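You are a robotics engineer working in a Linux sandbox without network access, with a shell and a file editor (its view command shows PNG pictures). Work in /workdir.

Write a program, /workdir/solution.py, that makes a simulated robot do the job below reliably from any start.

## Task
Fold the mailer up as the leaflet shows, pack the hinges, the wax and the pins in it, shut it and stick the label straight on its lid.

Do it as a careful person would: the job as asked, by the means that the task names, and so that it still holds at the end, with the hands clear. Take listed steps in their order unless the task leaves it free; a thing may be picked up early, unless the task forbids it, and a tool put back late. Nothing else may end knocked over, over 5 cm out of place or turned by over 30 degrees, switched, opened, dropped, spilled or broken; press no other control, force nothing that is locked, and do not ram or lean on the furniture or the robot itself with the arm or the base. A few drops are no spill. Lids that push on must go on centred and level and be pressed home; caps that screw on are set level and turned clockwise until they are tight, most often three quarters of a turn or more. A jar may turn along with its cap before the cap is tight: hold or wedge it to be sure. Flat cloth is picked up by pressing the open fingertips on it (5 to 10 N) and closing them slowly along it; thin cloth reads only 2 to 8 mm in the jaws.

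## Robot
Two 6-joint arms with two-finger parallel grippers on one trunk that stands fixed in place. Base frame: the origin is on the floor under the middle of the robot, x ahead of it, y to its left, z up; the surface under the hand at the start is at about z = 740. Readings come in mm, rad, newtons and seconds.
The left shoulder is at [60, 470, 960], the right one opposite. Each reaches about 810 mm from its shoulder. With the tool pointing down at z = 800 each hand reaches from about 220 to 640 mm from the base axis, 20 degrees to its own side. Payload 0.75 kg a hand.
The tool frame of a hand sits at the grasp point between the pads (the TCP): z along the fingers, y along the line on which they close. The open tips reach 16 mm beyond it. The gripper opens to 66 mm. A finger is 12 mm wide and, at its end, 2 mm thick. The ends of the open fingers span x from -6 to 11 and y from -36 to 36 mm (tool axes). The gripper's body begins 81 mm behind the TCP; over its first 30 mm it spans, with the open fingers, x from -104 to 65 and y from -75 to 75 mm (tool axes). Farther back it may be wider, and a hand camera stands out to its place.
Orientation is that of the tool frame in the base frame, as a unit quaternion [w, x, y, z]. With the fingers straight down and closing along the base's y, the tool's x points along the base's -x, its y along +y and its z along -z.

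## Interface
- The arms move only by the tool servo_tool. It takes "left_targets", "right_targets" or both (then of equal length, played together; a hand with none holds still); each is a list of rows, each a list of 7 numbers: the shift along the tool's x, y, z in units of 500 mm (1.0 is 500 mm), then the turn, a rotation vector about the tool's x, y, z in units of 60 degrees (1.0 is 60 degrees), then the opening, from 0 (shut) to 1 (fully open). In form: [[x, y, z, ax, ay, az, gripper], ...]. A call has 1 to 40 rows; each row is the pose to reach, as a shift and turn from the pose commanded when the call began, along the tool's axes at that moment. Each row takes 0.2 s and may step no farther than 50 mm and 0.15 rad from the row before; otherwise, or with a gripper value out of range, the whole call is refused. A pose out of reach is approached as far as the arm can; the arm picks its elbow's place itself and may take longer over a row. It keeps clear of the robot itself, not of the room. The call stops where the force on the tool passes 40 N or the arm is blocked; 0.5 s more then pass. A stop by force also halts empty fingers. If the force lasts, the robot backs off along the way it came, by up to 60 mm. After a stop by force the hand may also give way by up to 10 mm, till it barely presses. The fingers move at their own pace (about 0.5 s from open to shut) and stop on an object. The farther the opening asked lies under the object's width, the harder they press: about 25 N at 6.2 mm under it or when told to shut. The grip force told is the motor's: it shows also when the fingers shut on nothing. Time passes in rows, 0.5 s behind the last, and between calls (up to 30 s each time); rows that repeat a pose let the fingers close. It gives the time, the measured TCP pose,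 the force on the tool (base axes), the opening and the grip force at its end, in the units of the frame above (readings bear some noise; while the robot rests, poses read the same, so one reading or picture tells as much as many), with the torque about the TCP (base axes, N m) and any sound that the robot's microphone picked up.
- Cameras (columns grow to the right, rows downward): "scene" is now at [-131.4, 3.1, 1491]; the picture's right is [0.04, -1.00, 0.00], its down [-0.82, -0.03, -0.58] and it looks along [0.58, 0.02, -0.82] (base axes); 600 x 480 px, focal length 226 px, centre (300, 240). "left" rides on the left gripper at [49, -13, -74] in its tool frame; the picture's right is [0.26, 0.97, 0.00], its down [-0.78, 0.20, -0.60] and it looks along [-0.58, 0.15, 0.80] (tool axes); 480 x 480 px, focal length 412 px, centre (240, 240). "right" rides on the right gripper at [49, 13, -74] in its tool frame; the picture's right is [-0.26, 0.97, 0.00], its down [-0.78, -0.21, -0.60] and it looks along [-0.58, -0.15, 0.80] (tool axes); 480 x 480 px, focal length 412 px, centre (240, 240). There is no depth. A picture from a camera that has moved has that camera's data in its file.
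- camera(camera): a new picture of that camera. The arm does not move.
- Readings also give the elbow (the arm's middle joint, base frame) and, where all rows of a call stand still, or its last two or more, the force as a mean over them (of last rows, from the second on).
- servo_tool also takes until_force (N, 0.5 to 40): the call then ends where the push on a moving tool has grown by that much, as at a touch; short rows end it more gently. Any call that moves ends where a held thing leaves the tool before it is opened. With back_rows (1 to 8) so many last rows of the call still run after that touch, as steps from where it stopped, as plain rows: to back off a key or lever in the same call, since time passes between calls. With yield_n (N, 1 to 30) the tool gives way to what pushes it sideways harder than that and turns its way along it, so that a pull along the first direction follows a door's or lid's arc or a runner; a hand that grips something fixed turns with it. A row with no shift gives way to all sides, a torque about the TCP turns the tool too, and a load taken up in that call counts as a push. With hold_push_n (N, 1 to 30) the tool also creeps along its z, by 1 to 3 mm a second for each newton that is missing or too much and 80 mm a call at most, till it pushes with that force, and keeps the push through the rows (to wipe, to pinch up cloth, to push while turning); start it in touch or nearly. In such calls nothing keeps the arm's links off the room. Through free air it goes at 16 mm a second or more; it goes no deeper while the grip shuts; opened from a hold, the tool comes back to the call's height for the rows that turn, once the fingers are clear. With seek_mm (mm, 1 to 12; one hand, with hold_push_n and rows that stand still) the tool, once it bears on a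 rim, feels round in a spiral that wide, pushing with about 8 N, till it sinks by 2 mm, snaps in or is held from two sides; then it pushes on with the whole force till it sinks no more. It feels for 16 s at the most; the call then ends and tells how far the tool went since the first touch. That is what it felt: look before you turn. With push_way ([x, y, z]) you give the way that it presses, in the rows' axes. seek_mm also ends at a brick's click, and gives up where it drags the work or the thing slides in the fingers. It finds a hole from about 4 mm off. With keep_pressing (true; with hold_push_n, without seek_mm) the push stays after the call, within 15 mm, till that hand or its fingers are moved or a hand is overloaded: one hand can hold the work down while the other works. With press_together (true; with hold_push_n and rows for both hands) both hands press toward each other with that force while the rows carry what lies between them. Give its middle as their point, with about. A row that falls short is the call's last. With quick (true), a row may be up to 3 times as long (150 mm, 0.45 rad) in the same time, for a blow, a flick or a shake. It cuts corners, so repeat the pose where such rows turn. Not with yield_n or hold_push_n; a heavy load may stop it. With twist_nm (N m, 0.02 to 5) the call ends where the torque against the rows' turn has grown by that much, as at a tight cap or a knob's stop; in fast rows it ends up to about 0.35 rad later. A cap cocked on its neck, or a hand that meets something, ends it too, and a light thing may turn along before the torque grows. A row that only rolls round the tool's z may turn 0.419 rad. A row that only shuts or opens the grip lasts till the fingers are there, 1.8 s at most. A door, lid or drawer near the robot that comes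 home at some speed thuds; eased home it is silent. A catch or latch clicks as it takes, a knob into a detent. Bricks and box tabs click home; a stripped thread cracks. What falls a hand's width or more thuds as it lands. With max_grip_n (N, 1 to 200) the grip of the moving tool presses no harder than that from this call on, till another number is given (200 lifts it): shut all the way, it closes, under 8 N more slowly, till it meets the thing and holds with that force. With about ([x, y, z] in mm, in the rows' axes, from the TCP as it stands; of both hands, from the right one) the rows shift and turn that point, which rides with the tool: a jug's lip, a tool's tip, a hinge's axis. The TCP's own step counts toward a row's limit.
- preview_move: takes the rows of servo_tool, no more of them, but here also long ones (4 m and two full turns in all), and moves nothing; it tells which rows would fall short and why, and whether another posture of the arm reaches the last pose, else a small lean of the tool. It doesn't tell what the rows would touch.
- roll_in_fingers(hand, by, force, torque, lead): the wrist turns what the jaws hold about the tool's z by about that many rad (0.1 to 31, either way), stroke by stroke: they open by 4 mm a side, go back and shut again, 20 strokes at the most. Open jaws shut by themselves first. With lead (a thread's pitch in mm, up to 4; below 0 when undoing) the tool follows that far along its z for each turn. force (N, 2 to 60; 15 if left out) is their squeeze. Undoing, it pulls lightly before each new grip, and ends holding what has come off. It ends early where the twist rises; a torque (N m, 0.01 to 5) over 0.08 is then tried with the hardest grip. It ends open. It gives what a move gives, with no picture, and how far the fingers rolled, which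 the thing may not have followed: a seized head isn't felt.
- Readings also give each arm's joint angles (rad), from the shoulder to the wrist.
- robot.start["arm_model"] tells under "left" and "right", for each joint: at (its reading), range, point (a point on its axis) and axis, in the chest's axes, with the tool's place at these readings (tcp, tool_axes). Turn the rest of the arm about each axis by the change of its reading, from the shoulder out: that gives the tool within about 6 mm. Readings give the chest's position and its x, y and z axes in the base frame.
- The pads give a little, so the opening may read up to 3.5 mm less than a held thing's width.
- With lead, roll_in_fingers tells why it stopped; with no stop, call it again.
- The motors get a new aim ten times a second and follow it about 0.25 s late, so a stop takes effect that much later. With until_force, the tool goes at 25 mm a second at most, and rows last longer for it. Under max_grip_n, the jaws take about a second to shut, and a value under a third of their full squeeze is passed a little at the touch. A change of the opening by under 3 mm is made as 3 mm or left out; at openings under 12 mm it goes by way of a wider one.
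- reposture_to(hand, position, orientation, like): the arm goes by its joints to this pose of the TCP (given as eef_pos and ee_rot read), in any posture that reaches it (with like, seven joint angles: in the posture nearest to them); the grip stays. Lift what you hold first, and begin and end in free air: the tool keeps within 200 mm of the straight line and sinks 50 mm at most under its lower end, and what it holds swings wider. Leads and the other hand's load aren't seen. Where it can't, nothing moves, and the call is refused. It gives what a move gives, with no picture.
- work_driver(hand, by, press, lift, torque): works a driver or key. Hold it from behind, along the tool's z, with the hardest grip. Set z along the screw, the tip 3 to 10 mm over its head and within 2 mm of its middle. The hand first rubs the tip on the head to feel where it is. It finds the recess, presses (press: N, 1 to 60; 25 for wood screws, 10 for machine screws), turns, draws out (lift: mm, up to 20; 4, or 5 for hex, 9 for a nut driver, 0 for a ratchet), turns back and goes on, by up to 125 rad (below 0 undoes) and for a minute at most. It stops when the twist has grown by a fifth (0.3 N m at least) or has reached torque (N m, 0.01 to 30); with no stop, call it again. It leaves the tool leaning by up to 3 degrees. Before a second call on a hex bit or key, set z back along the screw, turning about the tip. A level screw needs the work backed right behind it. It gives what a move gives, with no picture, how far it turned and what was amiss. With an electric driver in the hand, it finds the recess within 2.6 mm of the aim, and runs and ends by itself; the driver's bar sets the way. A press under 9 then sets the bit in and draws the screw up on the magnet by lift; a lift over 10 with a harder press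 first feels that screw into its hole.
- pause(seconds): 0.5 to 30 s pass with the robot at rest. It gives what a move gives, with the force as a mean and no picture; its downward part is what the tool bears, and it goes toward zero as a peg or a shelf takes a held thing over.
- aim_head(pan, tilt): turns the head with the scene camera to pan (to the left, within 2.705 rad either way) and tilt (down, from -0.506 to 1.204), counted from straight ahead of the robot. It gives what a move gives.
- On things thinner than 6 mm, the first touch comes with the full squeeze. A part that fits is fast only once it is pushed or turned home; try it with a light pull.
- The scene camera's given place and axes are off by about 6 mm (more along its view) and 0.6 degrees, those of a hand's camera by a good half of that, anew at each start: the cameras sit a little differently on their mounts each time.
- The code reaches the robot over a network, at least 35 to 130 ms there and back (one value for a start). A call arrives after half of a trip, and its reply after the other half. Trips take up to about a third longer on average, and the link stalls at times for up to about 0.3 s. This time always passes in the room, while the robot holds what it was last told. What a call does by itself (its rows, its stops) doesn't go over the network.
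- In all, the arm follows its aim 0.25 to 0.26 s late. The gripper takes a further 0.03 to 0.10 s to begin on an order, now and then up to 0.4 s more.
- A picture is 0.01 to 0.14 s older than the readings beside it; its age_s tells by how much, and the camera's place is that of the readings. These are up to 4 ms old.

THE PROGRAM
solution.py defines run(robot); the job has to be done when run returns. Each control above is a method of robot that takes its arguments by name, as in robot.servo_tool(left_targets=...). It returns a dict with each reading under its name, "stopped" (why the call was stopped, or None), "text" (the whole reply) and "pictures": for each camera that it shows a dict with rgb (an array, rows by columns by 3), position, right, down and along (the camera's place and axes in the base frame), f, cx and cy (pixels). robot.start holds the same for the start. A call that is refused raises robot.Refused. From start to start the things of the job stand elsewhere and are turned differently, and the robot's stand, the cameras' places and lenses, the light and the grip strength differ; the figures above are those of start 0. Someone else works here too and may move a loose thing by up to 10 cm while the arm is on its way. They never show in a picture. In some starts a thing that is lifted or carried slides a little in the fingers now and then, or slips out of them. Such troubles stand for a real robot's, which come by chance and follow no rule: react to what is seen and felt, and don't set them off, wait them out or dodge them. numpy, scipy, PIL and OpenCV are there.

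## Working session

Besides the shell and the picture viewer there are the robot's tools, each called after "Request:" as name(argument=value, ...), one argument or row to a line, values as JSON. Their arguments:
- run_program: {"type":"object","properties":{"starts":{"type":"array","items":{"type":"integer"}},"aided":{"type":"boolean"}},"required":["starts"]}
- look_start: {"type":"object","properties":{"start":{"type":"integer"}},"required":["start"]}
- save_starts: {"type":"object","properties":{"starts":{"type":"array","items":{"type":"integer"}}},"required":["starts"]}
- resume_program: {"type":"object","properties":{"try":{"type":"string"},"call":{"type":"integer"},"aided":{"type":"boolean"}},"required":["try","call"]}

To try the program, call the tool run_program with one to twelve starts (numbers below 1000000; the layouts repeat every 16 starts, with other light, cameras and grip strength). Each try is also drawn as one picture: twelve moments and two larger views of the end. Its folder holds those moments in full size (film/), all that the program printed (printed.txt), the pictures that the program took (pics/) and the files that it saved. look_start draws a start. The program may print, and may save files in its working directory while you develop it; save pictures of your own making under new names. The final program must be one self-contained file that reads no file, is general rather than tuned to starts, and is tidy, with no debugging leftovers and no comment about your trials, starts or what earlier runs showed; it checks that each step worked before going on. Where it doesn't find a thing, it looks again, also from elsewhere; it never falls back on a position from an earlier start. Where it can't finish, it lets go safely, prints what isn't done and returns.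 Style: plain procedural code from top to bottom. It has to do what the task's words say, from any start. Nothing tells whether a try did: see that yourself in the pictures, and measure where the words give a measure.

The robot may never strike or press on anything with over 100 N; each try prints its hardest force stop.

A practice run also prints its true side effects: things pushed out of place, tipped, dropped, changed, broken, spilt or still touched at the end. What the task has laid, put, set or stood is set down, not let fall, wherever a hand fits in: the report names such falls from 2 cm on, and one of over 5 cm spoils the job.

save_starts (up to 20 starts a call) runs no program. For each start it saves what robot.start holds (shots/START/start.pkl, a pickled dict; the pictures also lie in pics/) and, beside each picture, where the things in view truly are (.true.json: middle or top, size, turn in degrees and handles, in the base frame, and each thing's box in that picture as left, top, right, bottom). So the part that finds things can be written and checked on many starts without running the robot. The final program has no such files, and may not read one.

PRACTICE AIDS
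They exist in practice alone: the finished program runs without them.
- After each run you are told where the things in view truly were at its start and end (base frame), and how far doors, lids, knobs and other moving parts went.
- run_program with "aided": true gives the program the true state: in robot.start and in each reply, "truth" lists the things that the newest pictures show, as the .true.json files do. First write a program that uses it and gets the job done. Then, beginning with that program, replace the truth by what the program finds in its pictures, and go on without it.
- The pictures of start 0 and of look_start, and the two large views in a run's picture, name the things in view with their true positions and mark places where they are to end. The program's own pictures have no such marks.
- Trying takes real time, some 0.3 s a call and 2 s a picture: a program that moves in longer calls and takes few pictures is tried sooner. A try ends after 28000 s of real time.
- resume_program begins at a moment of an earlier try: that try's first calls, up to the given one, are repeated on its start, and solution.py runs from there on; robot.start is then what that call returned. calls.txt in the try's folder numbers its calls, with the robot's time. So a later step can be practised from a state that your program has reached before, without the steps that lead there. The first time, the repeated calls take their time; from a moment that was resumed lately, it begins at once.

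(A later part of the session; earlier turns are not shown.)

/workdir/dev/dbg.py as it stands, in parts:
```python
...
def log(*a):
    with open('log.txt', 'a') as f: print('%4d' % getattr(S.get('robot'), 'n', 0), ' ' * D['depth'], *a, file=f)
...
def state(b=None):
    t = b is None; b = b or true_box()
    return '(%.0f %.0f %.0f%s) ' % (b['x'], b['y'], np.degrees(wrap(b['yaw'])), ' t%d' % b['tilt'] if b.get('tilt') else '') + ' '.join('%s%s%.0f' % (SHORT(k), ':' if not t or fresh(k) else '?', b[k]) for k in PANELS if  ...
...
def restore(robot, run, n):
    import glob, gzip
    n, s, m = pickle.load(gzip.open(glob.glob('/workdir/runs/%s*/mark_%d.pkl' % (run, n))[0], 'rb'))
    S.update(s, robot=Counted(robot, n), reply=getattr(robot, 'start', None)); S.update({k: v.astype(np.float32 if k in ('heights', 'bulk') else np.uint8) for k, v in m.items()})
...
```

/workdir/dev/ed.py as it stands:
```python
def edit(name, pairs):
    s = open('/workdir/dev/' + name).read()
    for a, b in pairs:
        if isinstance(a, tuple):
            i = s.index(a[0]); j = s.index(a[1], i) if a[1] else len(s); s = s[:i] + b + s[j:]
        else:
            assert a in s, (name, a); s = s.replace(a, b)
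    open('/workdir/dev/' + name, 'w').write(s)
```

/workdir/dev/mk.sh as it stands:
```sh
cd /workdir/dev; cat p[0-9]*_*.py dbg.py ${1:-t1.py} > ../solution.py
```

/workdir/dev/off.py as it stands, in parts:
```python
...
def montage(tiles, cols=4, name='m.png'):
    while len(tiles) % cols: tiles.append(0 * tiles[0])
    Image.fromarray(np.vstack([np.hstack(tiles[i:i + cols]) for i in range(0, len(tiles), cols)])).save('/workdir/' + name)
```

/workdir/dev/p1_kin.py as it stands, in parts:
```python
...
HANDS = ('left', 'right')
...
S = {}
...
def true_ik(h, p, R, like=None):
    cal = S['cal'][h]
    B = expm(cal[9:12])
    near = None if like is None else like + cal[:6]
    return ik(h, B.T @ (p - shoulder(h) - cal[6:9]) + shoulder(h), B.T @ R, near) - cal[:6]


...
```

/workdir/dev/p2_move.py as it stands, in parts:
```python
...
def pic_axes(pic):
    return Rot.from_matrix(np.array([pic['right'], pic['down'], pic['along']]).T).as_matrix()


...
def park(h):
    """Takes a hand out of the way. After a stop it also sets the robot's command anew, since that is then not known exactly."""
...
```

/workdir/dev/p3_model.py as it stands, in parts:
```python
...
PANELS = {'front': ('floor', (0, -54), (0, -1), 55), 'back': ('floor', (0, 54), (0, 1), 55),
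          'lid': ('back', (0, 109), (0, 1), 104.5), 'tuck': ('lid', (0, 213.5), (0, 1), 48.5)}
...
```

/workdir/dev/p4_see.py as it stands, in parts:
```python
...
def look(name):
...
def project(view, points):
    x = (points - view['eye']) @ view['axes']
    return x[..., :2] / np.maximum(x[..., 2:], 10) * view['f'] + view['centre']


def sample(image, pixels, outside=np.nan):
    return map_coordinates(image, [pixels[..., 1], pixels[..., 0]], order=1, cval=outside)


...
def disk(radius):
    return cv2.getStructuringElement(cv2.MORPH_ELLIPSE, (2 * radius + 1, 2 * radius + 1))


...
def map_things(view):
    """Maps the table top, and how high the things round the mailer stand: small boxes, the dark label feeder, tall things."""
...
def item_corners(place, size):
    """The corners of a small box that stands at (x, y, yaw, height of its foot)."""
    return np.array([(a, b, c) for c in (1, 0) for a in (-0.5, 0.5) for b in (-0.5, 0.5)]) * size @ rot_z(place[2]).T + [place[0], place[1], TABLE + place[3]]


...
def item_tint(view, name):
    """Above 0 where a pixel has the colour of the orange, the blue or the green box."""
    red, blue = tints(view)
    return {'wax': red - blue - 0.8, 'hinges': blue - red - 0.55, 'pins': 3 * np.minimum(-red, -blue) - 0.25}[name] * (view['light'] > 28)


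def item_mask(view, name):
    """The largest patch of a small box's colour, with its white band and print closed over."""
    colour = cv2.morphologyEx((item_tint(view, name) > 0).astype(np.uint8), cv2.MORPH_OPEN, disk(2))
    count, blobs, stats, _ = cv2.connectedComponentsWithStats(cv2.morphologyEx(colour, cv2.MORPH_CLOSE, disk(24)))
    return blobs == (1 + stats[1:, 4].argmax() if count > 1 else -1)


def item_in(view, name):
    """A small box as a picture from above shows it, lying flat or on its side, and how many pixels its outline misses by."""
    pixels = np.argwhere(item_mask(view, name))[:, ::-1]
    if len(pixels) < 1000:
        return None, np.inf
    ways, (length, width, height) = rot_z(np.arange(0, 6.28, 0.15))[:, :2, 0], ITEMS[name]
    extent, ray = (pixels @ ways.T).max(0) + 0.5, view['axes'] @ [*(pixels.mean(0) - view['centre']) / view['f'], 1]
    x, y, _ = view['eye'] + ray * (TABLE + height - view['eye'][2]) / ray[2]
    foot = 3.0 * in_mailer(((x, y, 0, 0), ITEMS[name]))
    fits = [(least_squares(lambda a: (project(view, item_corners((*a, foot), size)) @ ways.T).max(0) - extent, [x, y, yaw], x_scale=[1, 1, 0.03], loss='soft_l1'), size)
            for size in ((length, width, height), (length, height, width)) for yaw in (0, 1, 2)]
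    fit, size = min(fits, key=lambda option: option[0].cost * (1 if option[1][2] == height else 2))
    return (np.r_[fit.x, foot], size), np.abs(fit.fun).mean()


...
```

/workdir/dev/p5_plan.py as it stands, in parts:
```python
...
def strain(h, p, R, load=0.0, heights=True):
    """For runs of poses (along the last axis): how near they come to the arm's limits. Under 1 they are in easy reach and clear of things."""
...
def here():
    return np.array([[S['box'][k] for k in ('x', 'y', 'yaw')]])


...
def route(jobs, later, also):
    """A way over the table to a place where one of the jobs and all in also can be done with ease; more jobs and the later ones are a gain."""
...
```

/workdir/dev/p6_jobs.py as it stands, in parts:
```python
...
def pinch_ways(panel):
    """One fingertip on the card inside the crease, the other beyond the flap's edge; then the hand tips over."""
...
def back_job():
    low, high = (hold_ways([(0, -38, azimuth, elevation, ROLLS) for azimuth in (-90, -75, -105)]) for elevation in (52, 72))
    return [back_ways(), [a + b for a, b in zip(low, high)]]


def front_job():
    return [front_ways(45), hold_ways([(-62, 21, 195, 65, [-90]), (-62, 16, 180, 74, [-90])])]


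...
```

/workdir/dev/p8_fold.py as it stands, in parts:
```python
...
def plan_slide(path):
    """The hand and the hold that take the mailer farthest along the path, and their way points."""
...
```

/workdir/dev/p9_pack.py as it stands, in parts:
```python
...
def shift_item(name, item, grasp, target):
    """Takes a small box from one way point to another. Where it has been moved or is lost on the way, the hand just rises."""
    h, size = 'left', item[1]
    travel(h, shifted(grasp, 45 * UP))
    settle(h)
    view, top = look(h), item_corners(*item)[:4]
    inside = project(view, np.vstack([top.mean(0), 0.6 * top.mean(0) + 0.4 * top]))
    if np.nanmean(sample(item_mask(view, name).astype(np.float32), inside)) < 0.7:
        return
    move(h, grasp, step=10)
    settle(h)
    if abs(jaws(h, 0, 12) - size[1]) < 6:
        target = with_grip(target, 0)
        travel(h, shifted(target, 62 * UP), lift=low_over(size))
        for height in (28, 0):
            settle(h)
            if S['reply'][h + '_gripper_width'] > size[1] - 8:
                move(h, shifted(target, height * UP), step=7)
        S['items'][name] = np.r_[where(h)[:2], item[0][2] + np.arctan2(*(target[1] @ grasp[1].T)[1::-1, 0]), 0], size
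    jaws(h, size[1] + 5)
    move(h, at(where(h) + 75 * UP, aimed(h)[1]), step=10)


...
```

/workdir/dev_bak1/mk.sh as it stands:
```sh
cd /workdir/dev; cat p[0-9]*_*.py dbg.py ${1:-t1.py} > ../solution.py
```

Request:
run_program(
  starts=[7,0,2,13],
  aided=true,
)

```text
start 7: the program ran to its end; ended at 210 s after 105 calls; force stops 0; side effects: none; picture: runs/100_start7/film.png
truly, at the start (base frame, mm): mailer middle [365.0, 29.0, 741.0], turned -107.0 degrees; hinges middle [320.0, 397.0, 753.0], turned -41.0 degrees; mailer inside top [369.0, 28.0, 743.0], turned -107.0 degrees; wax middle [482.0, 465.0, 750.0], turned -83.0 degrees; pins middle [619.0, 186.0, 752.0], turned 80.0 degrees; label middle [417.0, -301.0, 815.0], turned -75.0 degrees; mailer left inner wall middle [420.0, 207.0, 741.0], turned to 0.0 degrees (shut 90.0, open 0.0); mailer left wall top middle [411.0, 179.0, 741.0], turned to 0.0 degrees (shut 90.0, open 0.0); mailer left front ear middle [324.0, 166.0, 741.0], turned to -0.0 degrees (shut 90.0, open 0.0); mailer left outer wall middle [402.0, 149.0, 741.0], turned to -0.0 degrees (shut 90.0, open 0.0); mailer right front ear middle [253.0, -61.0, 741.0], turned to -0.0 degrees (shut 90.0, open 0.0); mailer right outer wall middle [327.0, -92.0, 741.0], turned to -0.0 degrees (shut 90.0, open 0.0); mailer front wall middle [287.0, 53.0, 741.0], turned to 0.0 degrees (shut 90.0, open 0.0); mailer right wall top middle [318.0, -121.0, 741.0], turned to 0.0 degrees (shut 90.0, open 0.0); mailer left back ear middle [477.0, 118.0, 741.0], turned to 0.0 degrees (shut 90.0, open 0.0); mailer right inner wall middle [309.0, -150.0, 741.0], turned to 0.0 degrees (shut 90.0, open 0.0)
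truly, at the end (base frame, mm): mailer middle [365.0, 29.0, 741.0], turned -107.0 degrees; hinges middle [320.0, 397.0, 753.0], turned -41.0 degrees; mailer inside top [369.0, 28.0, 743.0], turned -107.0 degrees; wax middle [482.0, 465.0, 750.0], turned -83.0 degrees; pins middle [619.0, 186.0, 752.0], turned 80.0 degrees; label middle [417.0, -301.0, 815.0], turned -75.0 degrees; label feeder middle [464.0, -288.0, 777.0], turned -75.0 degrees
truly, parts that move: mailer left inner wall turns from 90 (shut) to 0 (open) degrees: 0 at the start, 0 to 0 on the way, 0 at the end; mailer left wall top turns from 90 (shut) to 0 (open) degrees: 0 at the start, 0 to 0 on the way, 0 at the end; mailer left front ear turns from 90 (shut) to 0 (open) degrees: -0 at the start, -0 to -0 on the way, -0 at the end; mailer left outer wall turns from 90 (shut) to 0 (open) degrees: -0 at the start, -0 to -0 on the way, -0 at the end; mailer right front ear turns from 90 (shut) to 0 (open) degrees: -0 at the start, -0 to -0 on the way, -0 at the end; mailer right outer wall turns from 90 (shut) to 0 (open) degrees: -0 at the start, -0 to -0 on the way, -0 at the end; mailer front wall turns from 90 (shut) to 0 (open) degrees: 0 at the start, 0 to 0 on the way, 0 at the end; mailer right wall top turns from 90 (shut) to 0 (open) degrees: 0 at the start, 0 to 0 on the way, 0 at the end
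Not done, from this step on: the wax cannot be found

start 0: the program ran to its end; ended at 287 s after 134 calls; force stops 0; side effects: none; picture: runs/100_start0/film.png
truly, at the start (base frame, mm): mailer middle [345.0, 48.0, 741.0], turned -8.0 degrees; hinges middle [341.0, 455.0, 753.0], turned 104.0 degrees; mailer inside top [345.0, 52.0, 743.0], turned -8.0 degrees; wax middle [566.0, 404.0, 750.0], turned 119.0 degrees; pins middle [239.0, 336.0, 752.0], turned 27.0 degrees; label middle [502.0, -200.0, 815.0], turned -127.0 degrees; mailer front wall middle [333.0, -33.0, 741.0], turned to 0.0 degrees (shut 90.0, open 0.0); mailer left front ear middle [216.0, -14.0, 741.0], turned to -0.0 degrees (shut 90.0, open 0.0); mailer left outer wall middle [220.0, 66.0, 741.0], turned to -0.0 degrees (shut 90.0, open 0.0); mailer tuck flap middle [380.0, 283.0, 741.0], turned to -0.0 degrees (shut 90.0, open 0.0); mailer right front ear middle [450.0, -49.0, 741.0], turned to -0.0 degrees (shut 90.0, open 0.0); mailer back wall middle [357.0, 128.0, 741.0], turned to -0.0 degrees (shut 90.0, open 0.0); mailer left back ear middle [239.0, 144.0, 741.0], turned to 0.0 degrees (shut 90.0, open 0.0); mailer right outer wall middle [469.0, 29.0, 741.0], turned to -0.0 degrees (shut 90.0, open 0.0); mailer lid middle [368.0, 207.0, 741.0], turned to -0.0 degrees (shut 90.0, open 0.0); mailer left lid wing middle [263.0, 224.0, 741.0], turned to 0.0 degrees (shut 90.0, open 0.0)
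truly, at the end (base frame, mm): mailer middle [345.0, 48.0, 741.0], turned -8.0 degrees; hinges middle [341.0, 455.0, 753.0], turned 104.0 degrees; mailer inside top [345.0, 52.0, 743.0], turned -8.0 degrees; wax middle [566.0, 404.0, 750.0], turned 119.0 degrees; pins middle [239.0, 336.0, 752.0], turned 27.0 degrees; label middle [502.0, -200.0, 815.0], turned -127.0 degrees; mailer tuck flap middle [380.0, 283.0, 741.0], turned to -0.0 degrees (shut 90.0, open 0.0); mailer left lid wing middle [263.0, 224.0, 741.0], turned to 0.0 degrees (shut 90.0, open 0.0)
truly, parts that move: mailer front wall turns from 90 (shut) to 0 (open) degrees: 0 at the start, 0 to 0 on the way, 0 at the end; mailer left front ear turns from 90 (shut) to 0 (open) degrees: -0 at the start, -0 to -0 on the way, -0 at the end; mailer left outer wall turns from 90 (shut) to 0 (open) degrees: -0 at the start, -0 to -0 on the way, -0 at the end; mailer tuck flap turns from 90 (shut) to 0 (open) degrees: -0 at the start, -0 to -0 on the way, -0 at the end; mailer right front ear turns from 90 (shut) to 0 (open) degrees: -0 at the start, -0 to -0 on the way, -0 at the end; mailer back wall turns from 90 (shut) to 0 (open) degrees: -0 at the start, -0 to -0 on the way, -0 at the end; mailer left back ear turns from 90 (shut) to 0 (open) degrees: 0 at the start, 0 to 0 on the way, 0 at the end; mailer right outer wall turns from 90 (shut) to 0 (open) degrees: -0 at the start, -0 to -0 on the way, -0 at the end
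Not done, from this step on: the hinges cannot be found

start 2: the program ran to its end; ended at 610 s after 223 calls; force stops 0; side effects: none; picture: runs/100_start2/film.png
truly, at the start (base frame, mm): mailer middle [393.0, 126.0, 741.0], turned -75.0 degrees; hinges middle [579.0, 580.0, 753.0], turned -132.0 degrees; mailer inside top [397.0, 127.0, 743.0], turned -75.0 degrees; wax middle [558.0, 397.0, 750.0], turned 50.0 degrees; pins middle [452.0, 448.0, 752.0], turned 141.0 degrees; label middle [493.0, -284.0, 815.0], turned -55.0 degrees; mailer right front ear middle [347.0, -9.0, 741.0], turned to -0.0 degrees (shut 90.0, open 0.0); mailer front wall middle [315.0, 105.0, 741.0], turned to 0.0 degrees (shut 90.0, open 0.0); mailer right outer wall middle [426.0, 4.0, 741.0], turned to -0.0 degrees (shut 90.0, open 0.0); mailer right wall top middle [434.0, -25.0, 741.0], turned to 0.0 degrees (shut 90.0, open 0.0); mailer right inner wall middle [442.0, -55.0, 741.0], turned to 0.0 degrees (shut 90.0, open 0.0); mailer right back ear middle [501.0, 32.0, 741.0], turned to 0.0 degrees (shut 90.0, open 0.0); mailer left front ear middle [285.0, 220.0, 741.0], turned to -0.0 degrees (shut 90.0, open 0.0); mailer back wall middle [472.0, 147.0, 741.0], turned to -0.0 degrees (shut 90.0, open 0.0); mailer left inner wall middle [344.0, 307.0, 741.0], turned to 0.0 degrees (shut 90.0, open 0.0); mailer left wall top middle [352.0, 277.0, 741.0], turned to 0.0 degrees (shut 90.0, open 0.0)
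truly, at the end (base frame, mm): mailer middle [340.0, -38.0, 742.0], turned -15.0 degrees; hinges middle [579.0, 580.0, 753.0], turned -132.0 degrees; mailer inside top [341.0, -34.0, 743.0], turned -15.0 degrees; wax middle [558.0, 397.0, 750.0], turned 50.0 degrees; pins middle [452.0, 448.0, 752.0], turned 141.0 degrees; label middle [493.0, -284.0, 815.0], turned -55.0 degrees
truly, parts that move: mailer right front ear turns from 90 (shut) to 0 (open) degrees: -0 at the start, -0 to 0.1 on the way, 0.1 at the end; mailer front wall turns from 90 (shut) to 0 (open) degrees: 0 at the start, 0 to 0 on the way, -0 at the end; mailer right outer wall turns from 90 (shut) to 0 (open) degrees: -0 at the start, -0 to 0.1 on the way, 0.1 at the end; mailer right wall top turns from 90 (shut) to 0 (open) degrees: 0 at the start, 0 to 0 on the way, 0 at the end; mailer right inner wall turns from 90 (shut) to 0 (open) degrees: 0 at the start, 0 to 0 on the way, 0 at the end; mailer right back ear turns from 90 (shut) to 0 (open) degrees: 0 at the start, 0 to 0.1 on the way, 0.1 at the end; mailer left front ear turns from 90 (shut) to 0 (open) degrees: -0 at the start, -0 to -0 on the way, 0 at the end; mailer back wall turns from 90 (shut) to 0 (open) degrees: -0 at the start, -0 to 0.1 on the way, 0.1 at the end
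Not done, from this step on: the right hand cannot get a good look at the mailer

start 13: the program ran to its end; ended at 1317 s after 518 calls; force stops 9, the hardest at 43 N; side effects: none; picture: runs/100_start13/film.png
truly, at the start (base frame, mm): mailer middle [341.0, 107.0, 741.0], turned -65.0 degrees; hinges middle [354.0, 450.0, 753.0], turned 46.0 degrees; mailer inside top [345.0, 109.0, 743.0], turned -65.0 degrees; wax middle [355.0, 365.0, 750.0], turned 8.0 degrees; pins middle [569.0, 394.0, 752.0], turned -27.0 degrees; label middle [341.0, -252.0, 815.0], turned -78.0 degrees; mailer right front ear middle [318.0, -34.0, 741.0], turned to -0.0 degrees (shut 90.0, open 0.0); mailer front wall middle [267.0, 73.0, 741.0], turned to 0.0 degrees (shut 90.0, open 0.0); mailer right outer wall middle [394.0, -7.0, 741.0], turned to -0.0 degrees (shut 90.0, open 0.0); mailer right wall top middle [407.0, -35.0, 741.0], turned to 0.0 degrees (shut 90.0, open 0.0); mailer right inner wall middle [419.0, -63.0, 741.0], turned to 0.0 degrees (shut 90.0, open 0.0); mailer left back ear middle [364.0, 248.0, 741.0], turned to 0.0 degrees (shut 90.0, open 0.0); mailer left inner wall middle [263.0, 277.0, 741.0], turned to 0.0 degrees (shut 90.0, open 0.0); mailer left wall top middle [275.0, 250.0, 741.0], turned to 0.0 degrees (shut 90.0, open 0.0); mailer left lid wing middle [444.0, 272.0, 741.0], turned to 0.0 degrees (shut 90.0, open 0.0); mailer left outer wall middle [288.0, 222.0, 741.0], turned to -0.0 degrees (shut 90.0, open 0.0)
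truly, at the end (base frame, mm): mailer middle [479.0, 92.0, 742.0], turned 80.0 degrees; hinges middle [354.0, 450.0, 753.0], turned 46.0 degrees; mailer inside top [475.0, 93.0, 743.0], turned 80.0 degrees; wax middle [355.0, 365.0, 750.0], turned 8.0 degrees; pins middle [569.0, 394.0, 752.0], turned -27.0 degrees; label middle [341.0, -252.0, 815.0], turned -78.0 degrees; label feeder middle [388.0, -242.0, 777.0], turned -78.0 degrees; mailer right lid wing middle [337.0, 225.0, 742.0], turned to 0.2 degrees (shut 90.0, open 0.0); cubby divider middle [380.0, -759.0, 778.0], turned 0.0 degrees
truly, parts that move: mailer right front ear turns from 90 (shut) to 0 (open) degrees: -0 at the start, -1.3 to 1.2 on the way, 0.7 at the end; mailer front wall turns from 90 (shut) to 0 (open) degrees: 0 at the start, 0 to 41.6 on the way, 19.4 at the end; mailer right outer wall turns from 90 (shut) to 0 (open) degrees: -0 at the start, -0.1 to 0.2 on the way, 0 at the end; mailer right wall top turns from 90 (shut) to 0 (open) degrees: 0 at the start, -1.2 to 5.8 on the way, 0.1 at the end; mailer right inner wall turns from 90 (shut) to 0 (open) degrees: 0 at the start, 0 to 41.7 on the way, 17.7 at the end; mailer left back ear turns from 90 (shut) to 0 (open) degrees: 0 at the start, 0 to 0.1 on the way, 0.1 at the end; mailer left inner wall turns from 90 (shut) to 0 (open) degrees: 0 at the start, -0.1 to 0 on the way, -0.1 at the end; mailer left wall top turns from 90 (shut) to 0 (open) degrees: 0 at the start, 0 to 0.3 on the way, 0.1 at the end
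Not done, from this step on: a flap would not lift off the table
```

```bash
cd /workdir/runs; for d in 100_start7 100_start0 100_start2 100_start13; do echo == $d; cut -c1-220 $d/log.txt | head -120; done
```

```text
== 100_start7
   0  CALIBRATE left t=0
  34  cal 0.55 [14, 0] [ 1.3 -0.  -0.  -4.2 -0.1 -1.3] [-2.5 -0.1 -2.1] [-3.7 -1.6 -2.6]
  34  CLEAR_TABLE t=74
  37    item? wax 2.5
  39    item? wax 6.4
  41    item? wax 2.7
  43    item? wax 2.5
  45    item? wax 2.8
  47    item? wax 6.2
  49    item? wax inf
  51    item? wax 5.6
  53    item? wax 6.2
  55    item? wax 2.8
  57    item? wax 6.2
  59    item? wax 2.6
  61    item? wax 6.1
  63    item? wax 7.5
  65    item? wax 2.9
  67    item? wax 2.8
  69    item? wax 19.1
  71    item? wax 6.1
  73    item? wax 2.8
  75    item? wax 8.1
  77    item? wax 2.7
  79    item? wax 2.8
  81    item? wax 36.4
  83    item? wax 2.7
  85    item? wax 2.8
  87    item? wax inf
  89    item? wax 34.1
  91    item? wax 2.6
  93    item? wax 2.6
  95    item? wax inf
  97    item? wax inf
  99    item? wax inf
 101    item? wax inf
 101    X find_item the wax cannot be found
 101   X clear_table the wax cannot be found
 101  BACK_OUT t=160
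 105  END t=167 (365 29 -107)  ('label', array([300.4, 146.2,  75. ]), 32, 0)
== 100_start0
   0  CALIBRATE left t=0
  36  cal 0.47 [13, 0] [ 0.4  0.3 -0.5 -1.8 -0.5 -1.4] [-1.8  0.4 -0.3] [-3.2  4.6  2.2]
  36  CLEAR_TABLE t=74
  39   item wax [567.8 407.8] 20 (array([1.8, 3.8]), 0, [740.0, 760.0], 0) 
  43    item? hinges 6.6
  45    item? hinges 6.9
  47    item? hinges 6.7
  51    item? hinges 6.8
  53    item? hinges 7.0
  55    item? hinges inf
  57   item hinges [343.  457.7] 26 (array([2. , 2.7]), 0, [740.0, 766.0], 0) 
  61   item pins [241.9 338.7] 24 (array([2.9, 2.7]), 0, [740.0, 764.0], 0) 
  63   shift hinges 0.52 0.19 [402. 628. 770.]
  70    item? hinges 6.6
  72    item? hinges 6.8
  74    item? hinges 6.5
  78    item? hinges 6.8
  80    item? hinges 6.8
  82    item? hinges 7.0
  86    item? hinges 6.5
  88    item? hinges 6.9
  90    item? hinges inf
  92    item? hinges 6.0
  94    item? hinges 6.6
  96    item? hinges 6.6
  98    item? hinges inf
 100    item? hinges inf
 102    item? hinges 6.6
 104    item? hinges 7.1
 106    item? hinges 7.1
 108    item? hinges 9.1
 110    item? hinges 7.3
 112    item? hinges 7.0
 114    item? hinges inf
 116    item? hinges 29.6
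 118    item? hinges 4.0
 120    item? hinges 6.8
 122    item? hinges inf
 124    item? hinges inf
 126    item? hinges inf
 128    item? hinges inf
 130    item? hinges inf
 130    X find_item the hinges cannot be found
 130   X clear_table the hinges cannot be found
 130  BACK_OUT t=216
 134  END t=223 (345 48 -8)  ('label', array([ 190. , -223.7,   75. ]), -119, 0)
== 100_start2
   0  CALIBRATE left t=0
  35  cal 0.44 [12, 0] [-0.1 -0.3 -0.   1.7  2.2  2.2] [ 0.2 -0.3 -1.7] [-0.6 -1.7  0.6]
  35  CLEAR_TABLE t=72
  40   item wax [551.  391.4] 20 (array([-7. , -5.6]), 0, [740.0, 760.0], 0) 
  44    item? hinges 6.5
  46    item? hinges 6.5
  48    item? hinges 6.9
  50    item? hinges 6.5
  52   item hinges [573.2 575.5] 26 (array([-5.8, -4.5]), 0, [740.0, 766.0], 0) 
  56   item pins [445.7 443.1] 24 (array([-6.3, -4.9]), 0, [740.0, 764.0], 0) 
  58   shift pins 0.24 0.27 [402. 640. 768.]
  64   item pins [445.6 443.2] 24 (array([-6.4, -4.8]), -1, [740.0, 764.0], 0) 
  66   shift pins 0.24 0.27 [402. 640. 768.]
  73   item pins [445.5 443. ] 24 (array([-6.5, -5. ]), -1, [740.0, 764.0], 0) 
  75   shift pins 0.42 0.27 [402. 640. 768.]
  82   item pins [445.7 443.7] 24 (array([-6.3, -4.3]), -1, [740.0, 764.0], 0) 
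  84   shift wax 0.00 0.29 [402. 640. 764.]
  89   item wax [551.6 391.2] 20 (array([-6.4, -5.8]), -1, [740.0, 760.0], 0) 
  91   shift wax 0.00 0.29 [402. 640. 764.]
  96   item wax [551.6 392. ] 20 (array([-6.4, -5. ]), -1, [740.0, 760.0], 0) 
  98   shift wax 0.00 0.29 [402. 640. 764.]
 105   item wax [551.8 392. ] 20 (array([-6.2, -5. ]), -1, [740.0, 760.0], 0) 
 109  seen l [-8.8 -3.6 -0.6] [0.5, 0.6] (393 126 -75)  
 112  route 12 [380.  -45.    7.5]
 112  slide l 11/12 [395. -30.   0.]
 123  seen l [-9.6 -2.2 -0.4] [0.7, 0.5] (340 -38 -15)  
 123  CALIBRATE right t=232
 223   X calibrate the right hand cannot get a good look at the mailer
 223  X calibrate the right hand cannot get a good look at the mailer
 223  BACK_OUT t=447
 223  END t=447 (340 -38 -15)  ('label', array([ 211.5, -198. ,   75. ]), -40, 0)
== 100_start13
   0  CALIBRATE left t=0
  35  cal 0.40 [14, 0] [ 0.2  0.2 -0.3  0.3  0.5 -1.3] [-0.9 -1.  -0.6] [ 1.8 -1.1  6.6]
  35  CLEAR_TABLE t=77
  38   item wax [353.6 361.8] 20 (array([-1.4, -3.2]), 0, [740.0, 760.0], 0) 
  44    item? hinges 6.7
  46    item? hinges 7.0
  50    item? hinges 6.9
  52    item? hinges 7.0
  54    item? hinges inf
  56    item? hinges 6.5
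  58    item? hinges 6.6
  60    item? hinges 6.6
  62    item? hinges 15.5
  64   item hinges [353.  447.1] 26 (array([-1. , -2.9]), -1, [740.0, 766.0], 0) 
  68   item pins [568.  390.4] 24 (array([-1. , -3.6]), 0, [740.0, 764.0], 0) 
  70   shift hinges 0.52 0.20 [402. 640. 770.]
  77    item? hinges 7.0
  79    item? hinges 6.4
  81    item? hinges 6.9
  87    item? hinges 7.0
  89    item? hinges 6.9
  93    item? hinges 6.7
  95    item? hinges 6.6
  97    item? hinges inf
  99    item? hinges 6.4
 101   item hinges [353.  447.5] 26 (array([-1. , -2.5]), -1, [740.0, 766.0], 0) 
 103   shift hinges 0.52 0.20 [402. 640. 770.]
 110    item? hinges 6.9
 112    item? hinges 6.9
 114    item? hinges 6.8
 120    item? hinges 6.9
 122    item? hinges 7.0
 126   item hinges [352.9 447.7] 26 (array([-1.1, -2.3]), -1, [740.0, 766.0], 0) 
 128   shift hinges 0.52 0.20 [402. 640. 770.]
 135    item? hinges 6.8
 137    item? hinges 6.8
 139    item? hinges 6.9
 145    item? hinges 6.7
 147   item hinges [352.7 447.8] 26 (array([-1.3, -2.2]), -1, [740.0, 766.0], 0) 
 149   shift pins 0.82 0.00 [406.1 640.  766.9]
 157   item pins [568.  390.3] 24 (array([-1. , -3.7]), 0, [740.0, 764.0], 0) 
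 159   shift pins 0.83 0.00 [406.1 640.  766.9]
 167   item pins [568.3 390.7] 24 (array([-0.7, -3.3]), 0, [740.0, 764.0], 0) 
 169   shift pins 0.82 0.00 [406.1 640.  766.9]
 177   item pins [568.6 390.2] 24 (array([-0.4, -3.8]), 0, [740.0, 764.0], 0) 
 179   shift wax 0.48 0.23 [402. 640. 764.]
 185   item wax [353.8 362.6] 20 (array([-1.2, -2.4]), 0, [740.0, 760.0], 0) 
 187   shift wax 0.48 0.23 [402. 640. 764.]
 193   item wax [353.7 362.1] 20 (array([-1.3, -2.9]), 0, [740.0, 760.0], 0) 
 195   shift wax 0.48 0.23 [402. 640. 764.]
 202   item wax [353.7 362.6] 20 (array([-1.3, -2.4]), 0, [740.0, 760.0], 0) 
 202  CALIBRATE right t=302
 236  cal 0.44 [0, 0, 14, 0] [-0.4  0.2  0.3  2.6 -1.6 -3.2] [-1.4 -2.1 -0.5] [-4.8 -1.9  2. ]
 239  label [ 342.8 -250.1  -77.6] (array([1.8, 1.9]), np.float64(0.4)) 2
 244  seen l [ 0.3  1.6 -0.3] [0.8, 0.7] (341 107 -65)  
 244  PINCH_UP ['tuck', 'front', 'inner-', 'inner+'] t=388
 247   route 7 [ 350.    30.  -112.5]
 247   slide r 4/7 [350.  60. -90.]
 259   seen r [1.  1.3 0.5] [0.6, 0.8] (306 60 -81)  
 262   route 5 [ 350.    30.  -112.5]
 262   slide l 3/5 [335.   45.  -97.5]
 274   seen l [ 0.5  0.8 -0. ] [0.9, 0.8] (347 34 -93)  
 276   route 3 [ 350.    30.  -112.5]
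 276   slide l 3/3 [ 350.    30.  -112.5]
 287   seen l [-0.2  1.9  0.1] [0.7, 0.7] (373 36 -110)  
 287   by left 0.60
 301  seen l [0.8 0.7 0. ] [0.8, 0.7] (374 36 -110) front:20 
 301  PINCH_UP ['tuck', 'inner-', 'inner+'] t=514
 304   route 16 [410.  60. 135.]
 304   slide l 5/16 [ 410.   105.  -142.5]
 315   seen l [0.  0.6 0.3] [0.8, 0.8] (434 110 -138) front:20 
 318   route 12 [410.  60. 135.]
 318   slide l 12/12 [410.  60. 135.]
 330   seen l [-0.   0.3 -0. ] [0.6, 0.9] (457 98 161) front:20 
 330   by left 0.62
 343  seen l [ 0.4  0.7 -0.2] [0.6, 0.7] (457 98 161) front:20 i+:20 
 343  PINCH_UP ['tuck', 'inner-'] t=614
 346   route 18 [455. -15.  30.]
 346   slide l 18/18 [455. -15.  30.]
 353   ! stopped in row 20 (left hand): the force on the tool passed its limit at 40 N (the readings are from after the stop); the commanded pose is now the measured one []
 353   X pinch_up stopped in row 20 (left hand): the force on the tool passed its limit at 40 N (the readings are from after the stop); the commanded pose is now the measured one
 353  BACK_OUT t=642
 362  UNSEEN l [-11.6  48.7  83.8] [] (461 106 101) front:19 i+:18 
 369  UNSEEN l [-79.6  28.7 119.8] [] (461 106 101) front:19 i+:18 
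 376  seen l [-0.5  1.1  0. ] [0.7, 0.7] (461 106 101) front:19 i+:18 
 376  PINCH_UP ['tuck', 'inner-'] t=692
 379   route 10 [440. -15.  30.]
 379   slide l 10/10 [440. -15.  30.]
 385   ! stopped in row 8 (left hand): the force on the tool passed its limit at 40 N (the readings are from after the stop); the commanded pose is now the measured one []
 385   X pinch_up stopped in row 8 (left hand): the force on the tool passed its limit at 40 N (the readings are from after the stop); the commanded pose is now the measured one
 385  BACK_OUT t=711
 394  seen l [-0.5  1.5  0.5] [0.7, 0.6] (463 106 91) front?19 i+:18 
 394  PINCH_UP ['tuck', 'inner-'] t=726
 397   route 9 [440. -15.  30.]
 397   slide l 9/9 [440. -15.  30.]
 402   ! stopped in row 8 (left hand): the force on the tool passed its limit at 40 N (the readings are from after the stop); the commanded pose is now the measured one []
 402   X pinch_up stopped in row 8 (left hand): the force on the tool passed its limit at 40 N (the readings are from after the stop); the commanded pose is now the measured one
 402  BACK_OUT t=745
 411  seen l [ 0.   1.5 -0.4] [0.8, 0.7] (467 103 82) front?19 i+:18 
 411  PINCH_UP ['tuck', 'inner-'] t=760
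 414   route 8 [440. -15.  30.]
 414   slide l 8/8 [440. -15.  30.]
 419   ! stopped in row 3 (left hand): the force on the tool passed its limit at 42 N (the readings are from after the stop); the commanded pose is now the measured one []
 419   X pinch_up stopped in row 3 (left hand): the force on the tool passed its limit at 42 N (the readings are from after the stop); the commanded pose is now the measured one
 419  BACK_OUT t=776
 428  seen l [-0.6  1.5  0.4] [0.8, 0.7] (468 102 81) front:19 i+:18 
 428  PINCH_UP ['tuck', 'inner-'] t=791
 431   route 8 [440. -15.  30.]
 431   slide l 8/8 [440. -15.  30.]
 436   ! stopped in row 3 (left hand): the force on the tool passed its limit at 43 N (the readings are from after the stop); the commanded pose is now the measured one []
 436   X pinch_up stopped in row 3 (left hand): the force on the tool passed its limit at 43 N (the readings are from after the stop); the commanded pose is now the measured one
 436  BACK_OUT t=807
 445  seen l [0.  1.6 0.3] [0.7, 0.7] (470 99 81) front:19 i+:18 
 445  PINCH_UP ['tuck', 'inner-'] t=821
 448   route 8 [440. -15.  30.]
 448   slide l 8/8 [440. -15.  30.]
 453   ! stopped in row 3 (left hand): the force on the tool passed its limit at 42 N (the readings are from after the stop); the commanded pose is now the measured one []
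 453   X pinch_up stopped in row 3 (left hand): the force on the tool passed its limit at 42 N (the readings are from after the stop); the commanded pose is now the measured one
 453  BACK_OUT t=837
 462  seen l [-0.8  1.5 -0. ] [0.6, 0.6] (473 97 81) front:19 i+:18 
```

```bash
cd /workdir; ls runs/100_start7 runs/100_start7/pics | head -30; ls runs/100_start0/pics | wc -l; cat dev/mont.py; ls runs/100_start13/pics | sed -n '30,80p' | tr '\n' ' '; sed -n '1,5p;60,80p' runs/100_start13/calls.txt | cut -c1-200
```

```text
runs/100_start7:
calls.txt
film
film.png
log.txt
mark_0.pkl
mark_101.pkl
mark_34.pkl
pics
printed.txt
solution.py

runs/100_start7/pics:
000_left.json
000_left.png
000_right.json
000_right.png
000_scene.json
000_scene.png
005_scene.json
005_scene.png
009_left.json
009_left.png
012_left.json
012_left.png
015_left.json
015_left.png
018_left.json
018_left.png
021_left.json
130
import sys
from PIL import Image, ImageDraw
import glob, os
# mont.py out cols scale flip files...
out=sys.argv[1]; cols=int(sys.argv[2]); sc=float(sys.argv[3]); flip=int(sys.argv[4]); fs=sys.argv[5:]
ims=[Image.open(f).convert('RGB') for f in fs]
ims=[im.rotate(180) if flip and 'scene' not in f else im for im,f in zip(ims,fs)]
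ims=[im.resize((int(im.width*sc),int(im.height*sc)),Image.LANCZOS) for im in ims]
w=max(i.width for i in ims); h=max(i.height for i in ims)
W=Image.new('RGB',(w*cols,h*((len(ims)+cols-1)//cols)))
for i,im in enumerate(ims):
    d=ImageDraw.Draw(im); d.rectangle((0,0,90,12),fill=(0,0,0)); d.text((2,1),os.path.basename(fs[i])[:-4],fill=(255,255,0))
    W.paste(im,((i%cols)*w,(i//cols)*h))
W.save(out)
035_left.png 038_left.json 038_left.png 040_left.json 040_left.png 043_left.json 043_left.png 047_scene.json 047_scene.png 048_scene.json 048_scene.png 050_left.json 050_left.png 053_scene.json 053_scene.png 055_left.json 055_left.png 057_left.json 057_left.png 060_left.json 060_left.png 062_left.json 062_left.png 064_left.json 064_left.png 067_left.json 067_left.png 069_left.json 069_left.png 072_left.json 072_left.png 074_left.json 074_left.png 076_left.json 076_left.png 078_left.json 078_left.png 081_left.json 081_left.png 083_scene.json 083_scene.png 085_left.json 085_left.png 088_scene.json 088_scene.png 093_left.json 093_left.png 096_left.json 096_left.png 098_left.json 098_left.png 1 4.2 s servo_tool
2 12.8 s servo_tool
3 13.5 s servo_tool
4 13.6 s camera
5 21.0 s servo_tool
60 149.0 s camera
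61 151.5 s servo_tool
62 151.5 s camera
63 154.0 s servo_tool
64 154.1 s camera
65 158.3 s servo_tool
66 158.3 s camera
67 165.2 s servo_tool
68 165.2 s camera
69 172.1 s servo_tool
70 172.2 s camera
71 177.4 s servo_tool
72 178.2 s servo_tool
73 178.9 s servo_tool
74 179.7 s servo_tool
75 179.8 s camera
76 183.4 s servo_tool
77 183.5 s camera
78 184.7 s servo_tool
79 184.8 s camera
80 186.1 s servo_tool
```

```bash
cd /workdir; ls runs/100_start7/pics | grep png | sed -n '20,30p' | tr '\n' ' '; P=runs/100_start13/pics; python dev/mont.py m.png 4 0.7 0 $P/050_left.png $P/055_left.png $P/057_left.png $P/085_left.png $P/093_left.png $P/096_left.png $P/098_left.png $(ls runs/100_start7/pics/*left.png | sed -n '16,20p')
```

```text
049_scene.png 052_left.png 054_left.png 056_left.png 058_left.png 061_left.png 063_left.png 066_left.png 069_left.png 071_left.png 073_left.png 
```

View /workdir/m.png

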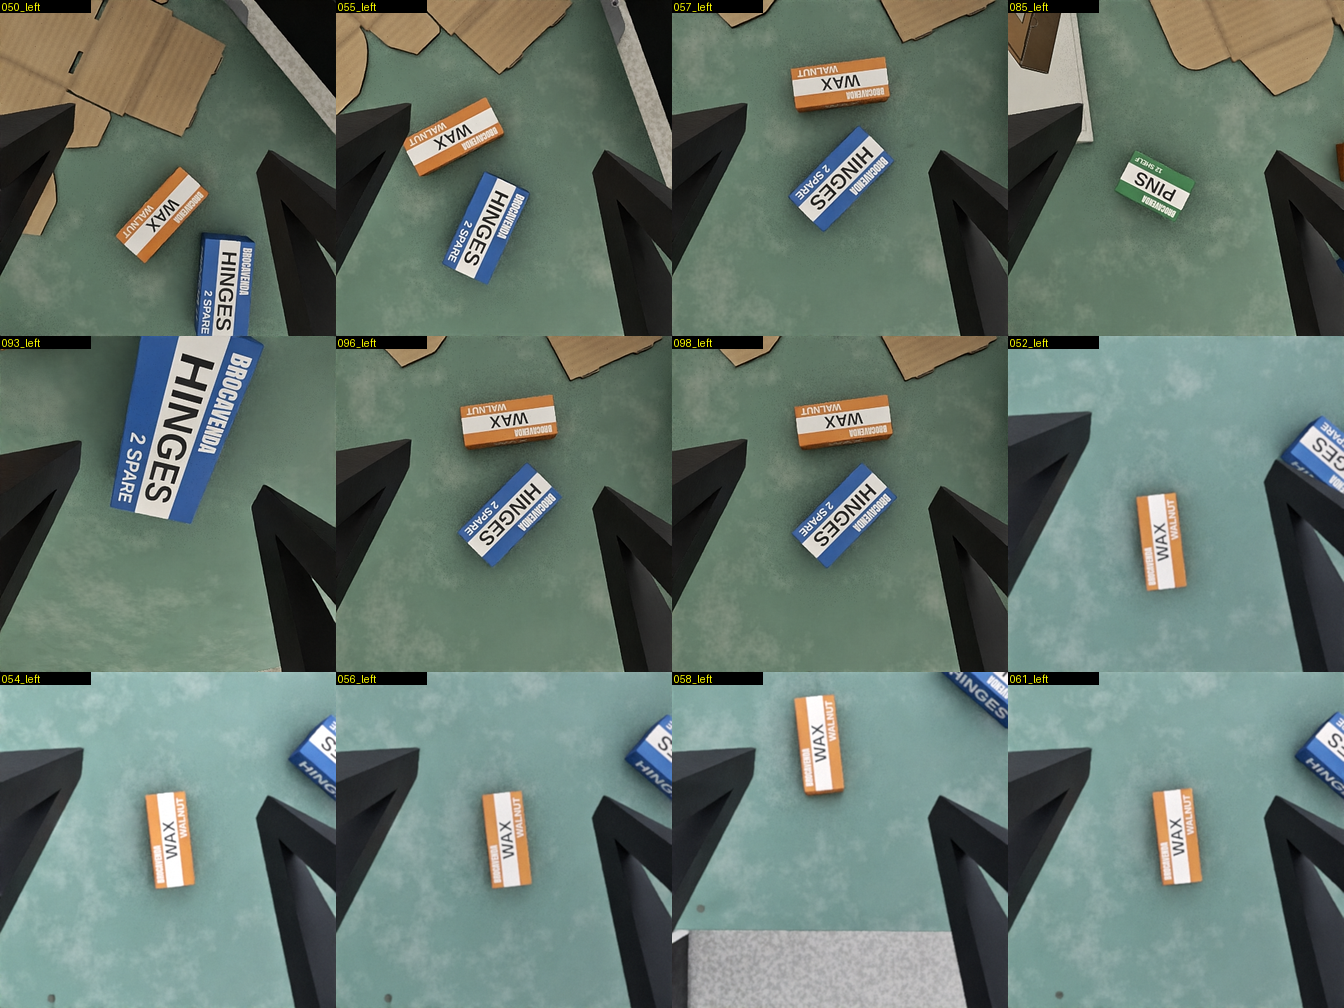

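```bash
cd /workdir/dev; cat ../runs/100_start13/pics/057_left.json | head -c 600; echo; cat > i3.py <<'E'
exec(open('off.py').read())
def load(f):
    j = json.load(open(f[:-4] + '.json')); rgb = cv2.GaussianBlur(np.asarray(Image.open(f).convert('RGB'), np.float32), (0, 0), 0.7) + 4
    g = (np.array(j['position']), pic_axes(j))
    return dict(name='scene' if 'scene' in f else f[:-4].split('_')[-1], rgb=rgb, red=np.log(rgb[..., 0] / rgb[..., 1]), light=rgb.mean(2), f=j['f'], centre=np.array([j['cx'], j['cy']]) - 0.5, given=g, eye=g[0], axes=g[1])
if __name__ == '__main__':
    S['box'] = dict({k: 0.0 for k in PANELS}, x=400., y=0., yaw=0.)
    tiles = []
    for f, name in (('100_start13/pics/057', 'hinges'), ('100_start13/pics/055', 'hinges'), ('100_start13/pics/093', 'hinges'), ('100_start7/pics/054', 'wax'), ('100_start13/pics/085', 'pins'), ('100_start13/pics/050', 'wax')):
        v = load('/workdir/runs/%s_left.png' % f)
        im = v['rgb'].clip(0, 255).astype(np.uint8); m = item_mask(v, name); c = item_tint(v, name) > 0
        im[m] = im[m] // 2 + [120, 0, 120]; im[c] = [255, 255, 0]
        item, miss = item_in(v, name); print(name, item, miss)
        for p in project(v, item_corners(*item)): cv2.circle(im, tuple(map(int, p)), 2, (255, 0, 0), -1)
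        tiles.append(im)
    montage(tiles, 3)
E
python i3.py
```

```text
{"position": [353.0, 449.3, 1016.8], "right": [-0.9997, -0.023, 0.0142], "down": [-0.023, 0.9997, 0.0034], "along": [-0.0142, 0.003, -0.9999], "f": 412.4, "cx": 240.0, "cy": 240.0, "age_s": 0.04}
hinges (array([348.8, 459.3,   7.1,   0. ]), (88, 44, 26)) 6.101134123016201
hinges (array([350.7, 460.7,   0.8,   0. ]), (88, 44, 26)) 1.0711774134183525
hinges (array([342.5, 471.4,   1.2,   0. ]), (88, 44, 26)) 25.92001923708569
wax (array([485.9, 450.6,   1.8,   0. ]), (85, 36, 20)) 4.2186654258228025
pins (array([564.9, 403. ,   2.7,   0. ]), (60, 40, 24)) 0.5132661836808078
wax (array([355.5, 375.1,   0.2,   0. ]), (85, 36, 20)) 1.268736710403897
```

View /workdir/m.png

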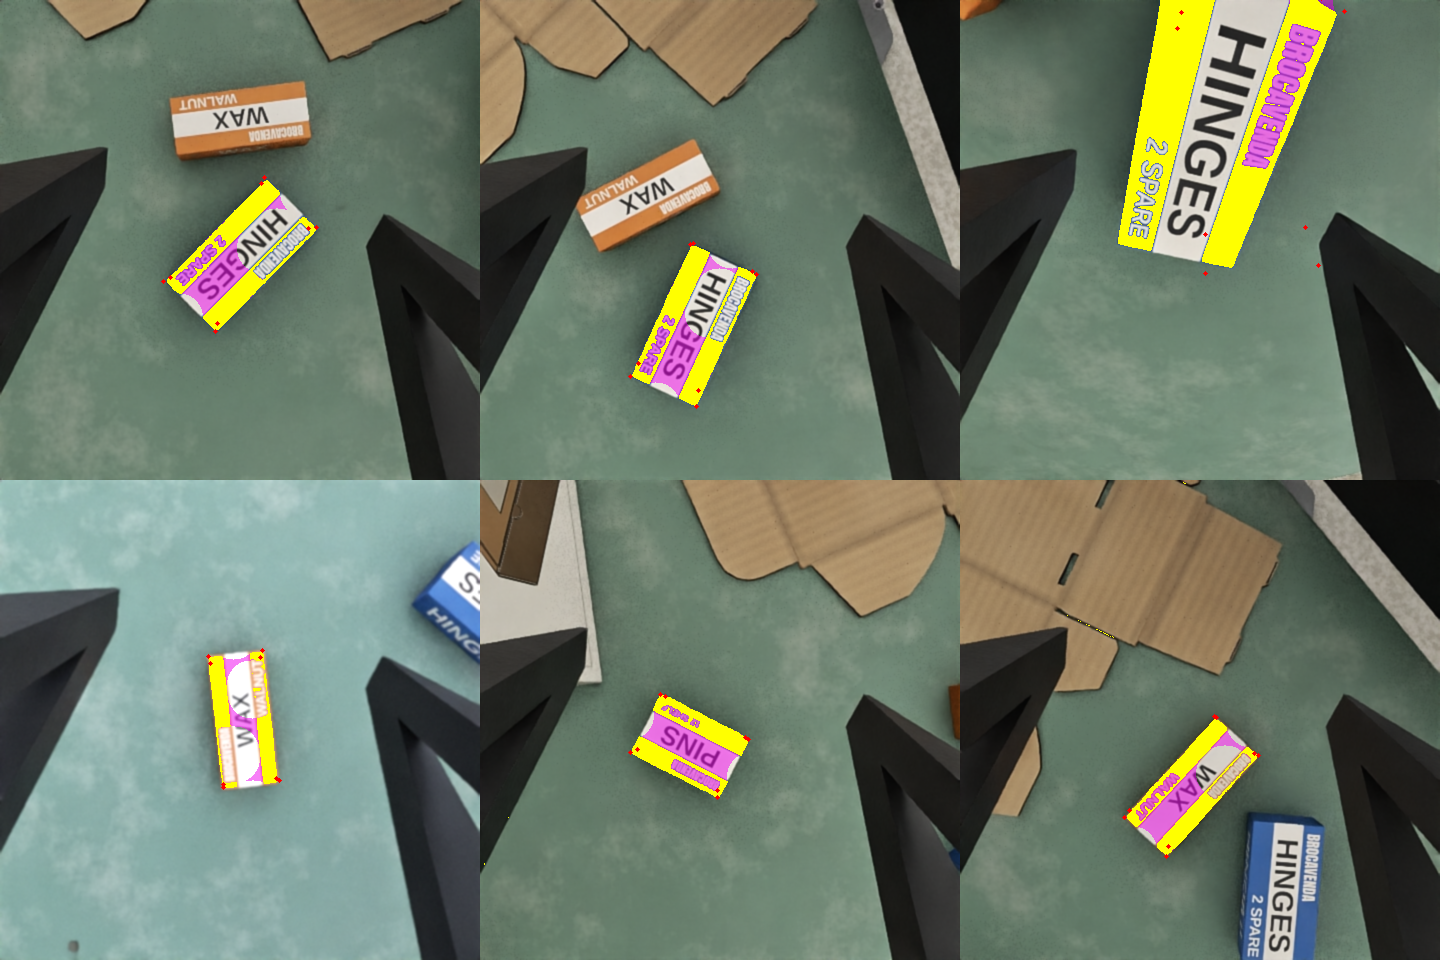

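```bash
cd /workdir/dev; python - <<'E'
from ed import edit
edit('p4_see.py', [(("def item_mask(view, name):", "def item_in("), '''def item_mask(view, name, gap=22):
    """What lies within the largest group of patches of a small box's colour; its white band and print split the colour up."""
    colour = cv2.morphologyEx((item_tint(view, name) > 0).astype(np.uint8), cv2.MORPH_OPEN, disk(2))
    groups = cv2.connectedComponents(cv2.dilate(colour, disk(gap)))[1] * colour
    if not groups.any():
        return colour
    pixels = np.argwhere(groups == np.bincount(groups[groups > 0]).argmax())[:, ::-1]
    return cv2.fillConvexPoly(0 * colour, cv2.convexHull(pixels.astype(np.int32)), 1)


''')])
edit('p9_pack.py', [("sample(item_mask(view, name).astype", "sample(item_mask(view, name, 50).astype")])
E
sed -i 's/m = item_mask(v, name);/m = item_mask(v, name) > 0;/' i3.py; sh mk.sh; python i3.py; cd ..; cat > dev/t1.py <<'E'
def run(robot):
    restore(robot, '100_start13', 445)
    S['box'].update()
    for h in HANDS: park(h)
    map_things(look('scene'))
    path = route([[pinch_ways(f)] for f in ('tuck', 'inner-')], [back_job(), front_job()], [])
    path = np.vstack([here(), path[1:]])
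    h, points, gripped = plan_slide(path)
    log(points[0], np.degrees(true_ik(h, *points[0][:2])))
E
python - <<'E'
import sys; sys.path.insert(0,'dev')
import os; os.chdir('dev'); os.system('sh mk.sh')
exec(open('off.py').read())
class R: start=None; Refused=KeyboardInterrupt
restore(R, '100_start13', 445)
print(state(S['box']))
path = route([[pinch_ways(f)] for f in ('tuck', 'inner-')], [back_job(), front_job()], [])
path = np.vstack([here(), path[1:]])
h, points, gripped = plan_slide(path)
for p in points: print(h, p[0] + p[1] @ p[4], p[1][:, 2] * 100, p[1][:,1]*100, np.degrees(true_ik(h, *p[:2])), strain(h, p[0][None], p[1][None]))
E
rm -f dev/log.txt
```

```text
hinges (array([348.3, 459.4,   0.8,   0. ]), (88, 44, 26)) 1.1060290563913997
hinges (array([350.6, 460.7,   0.8,   0. ]), (88, 44, 26)) 0.9983355656393349
hinges (array([364.2, 462.8,   0.8,   0. ]), (88, 44, 26)) 31.07955433595641
wax (array([486.3, 451.1,   1.8,   0. ]), (85, 36, 20)) 0.7988483006988237
pins (array([564.9, 403. ,  -0.4,   0. ]), (60, 40, 24)) 0.5655734577924583
wax (array([355.5, 375.1,   3.3,   0. ]), (85, 36, 20)) 1.2144312986806374
(470 101 81) front:19 i+:18
left [299.8 184.4 743. ] [-35.5 -12.6 -92.6] [-22.9  97.3  -4.5] [ 36.7  30.8 113.6  23.6  50.6  32.8] 0.0
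left [309.9 176.9 743. ] [-36.7  -8.7 -92.6] [-12.1  99.2  -4.5] [ 37.   33.3 108.2  20.6  54.6  30.1] 0.0
left [324.6 181.9 743. ] [-37.5  -3.8 -92.6] [ 0.9 99.9 -4.5] [ 35.9  35.7 103.1  16.7  59.   24.8] 0.0
left [341.7 184.9 743. ] [-37.7   1.1 -92.6] [14.  98.9 -4.5] [35.  38.5 97.1 13.1 63.5 19.5] 0.0
left [361.1 185.4 743. ] [-37.2   6.  -92.6] [26.8 96.2 -4.5] [34.5 41.9 90.   9.7 68.3 14.2] 0.0
left [382.3 183.3 743. ] [-36.1  10.8 -92.6] [39.1 91.9 -4.5] [34.2 46.  81.6  6.6 73.5  8.6] 0.0
left [390.  178.3 743. ] [-34.4  15.5 -92.6] [50.8 86.  -4.5] [35.3 48.6 76.1  4.1 76.8  3.5] 0.14201013206699514
left [398.9 170.3 743. ] [-32.1  19.8 -92.6] [61.6 78.7 -4.5] [36.5 51.8 69.5  1.6 80.5 -1.6] 0.36512818343998893
```

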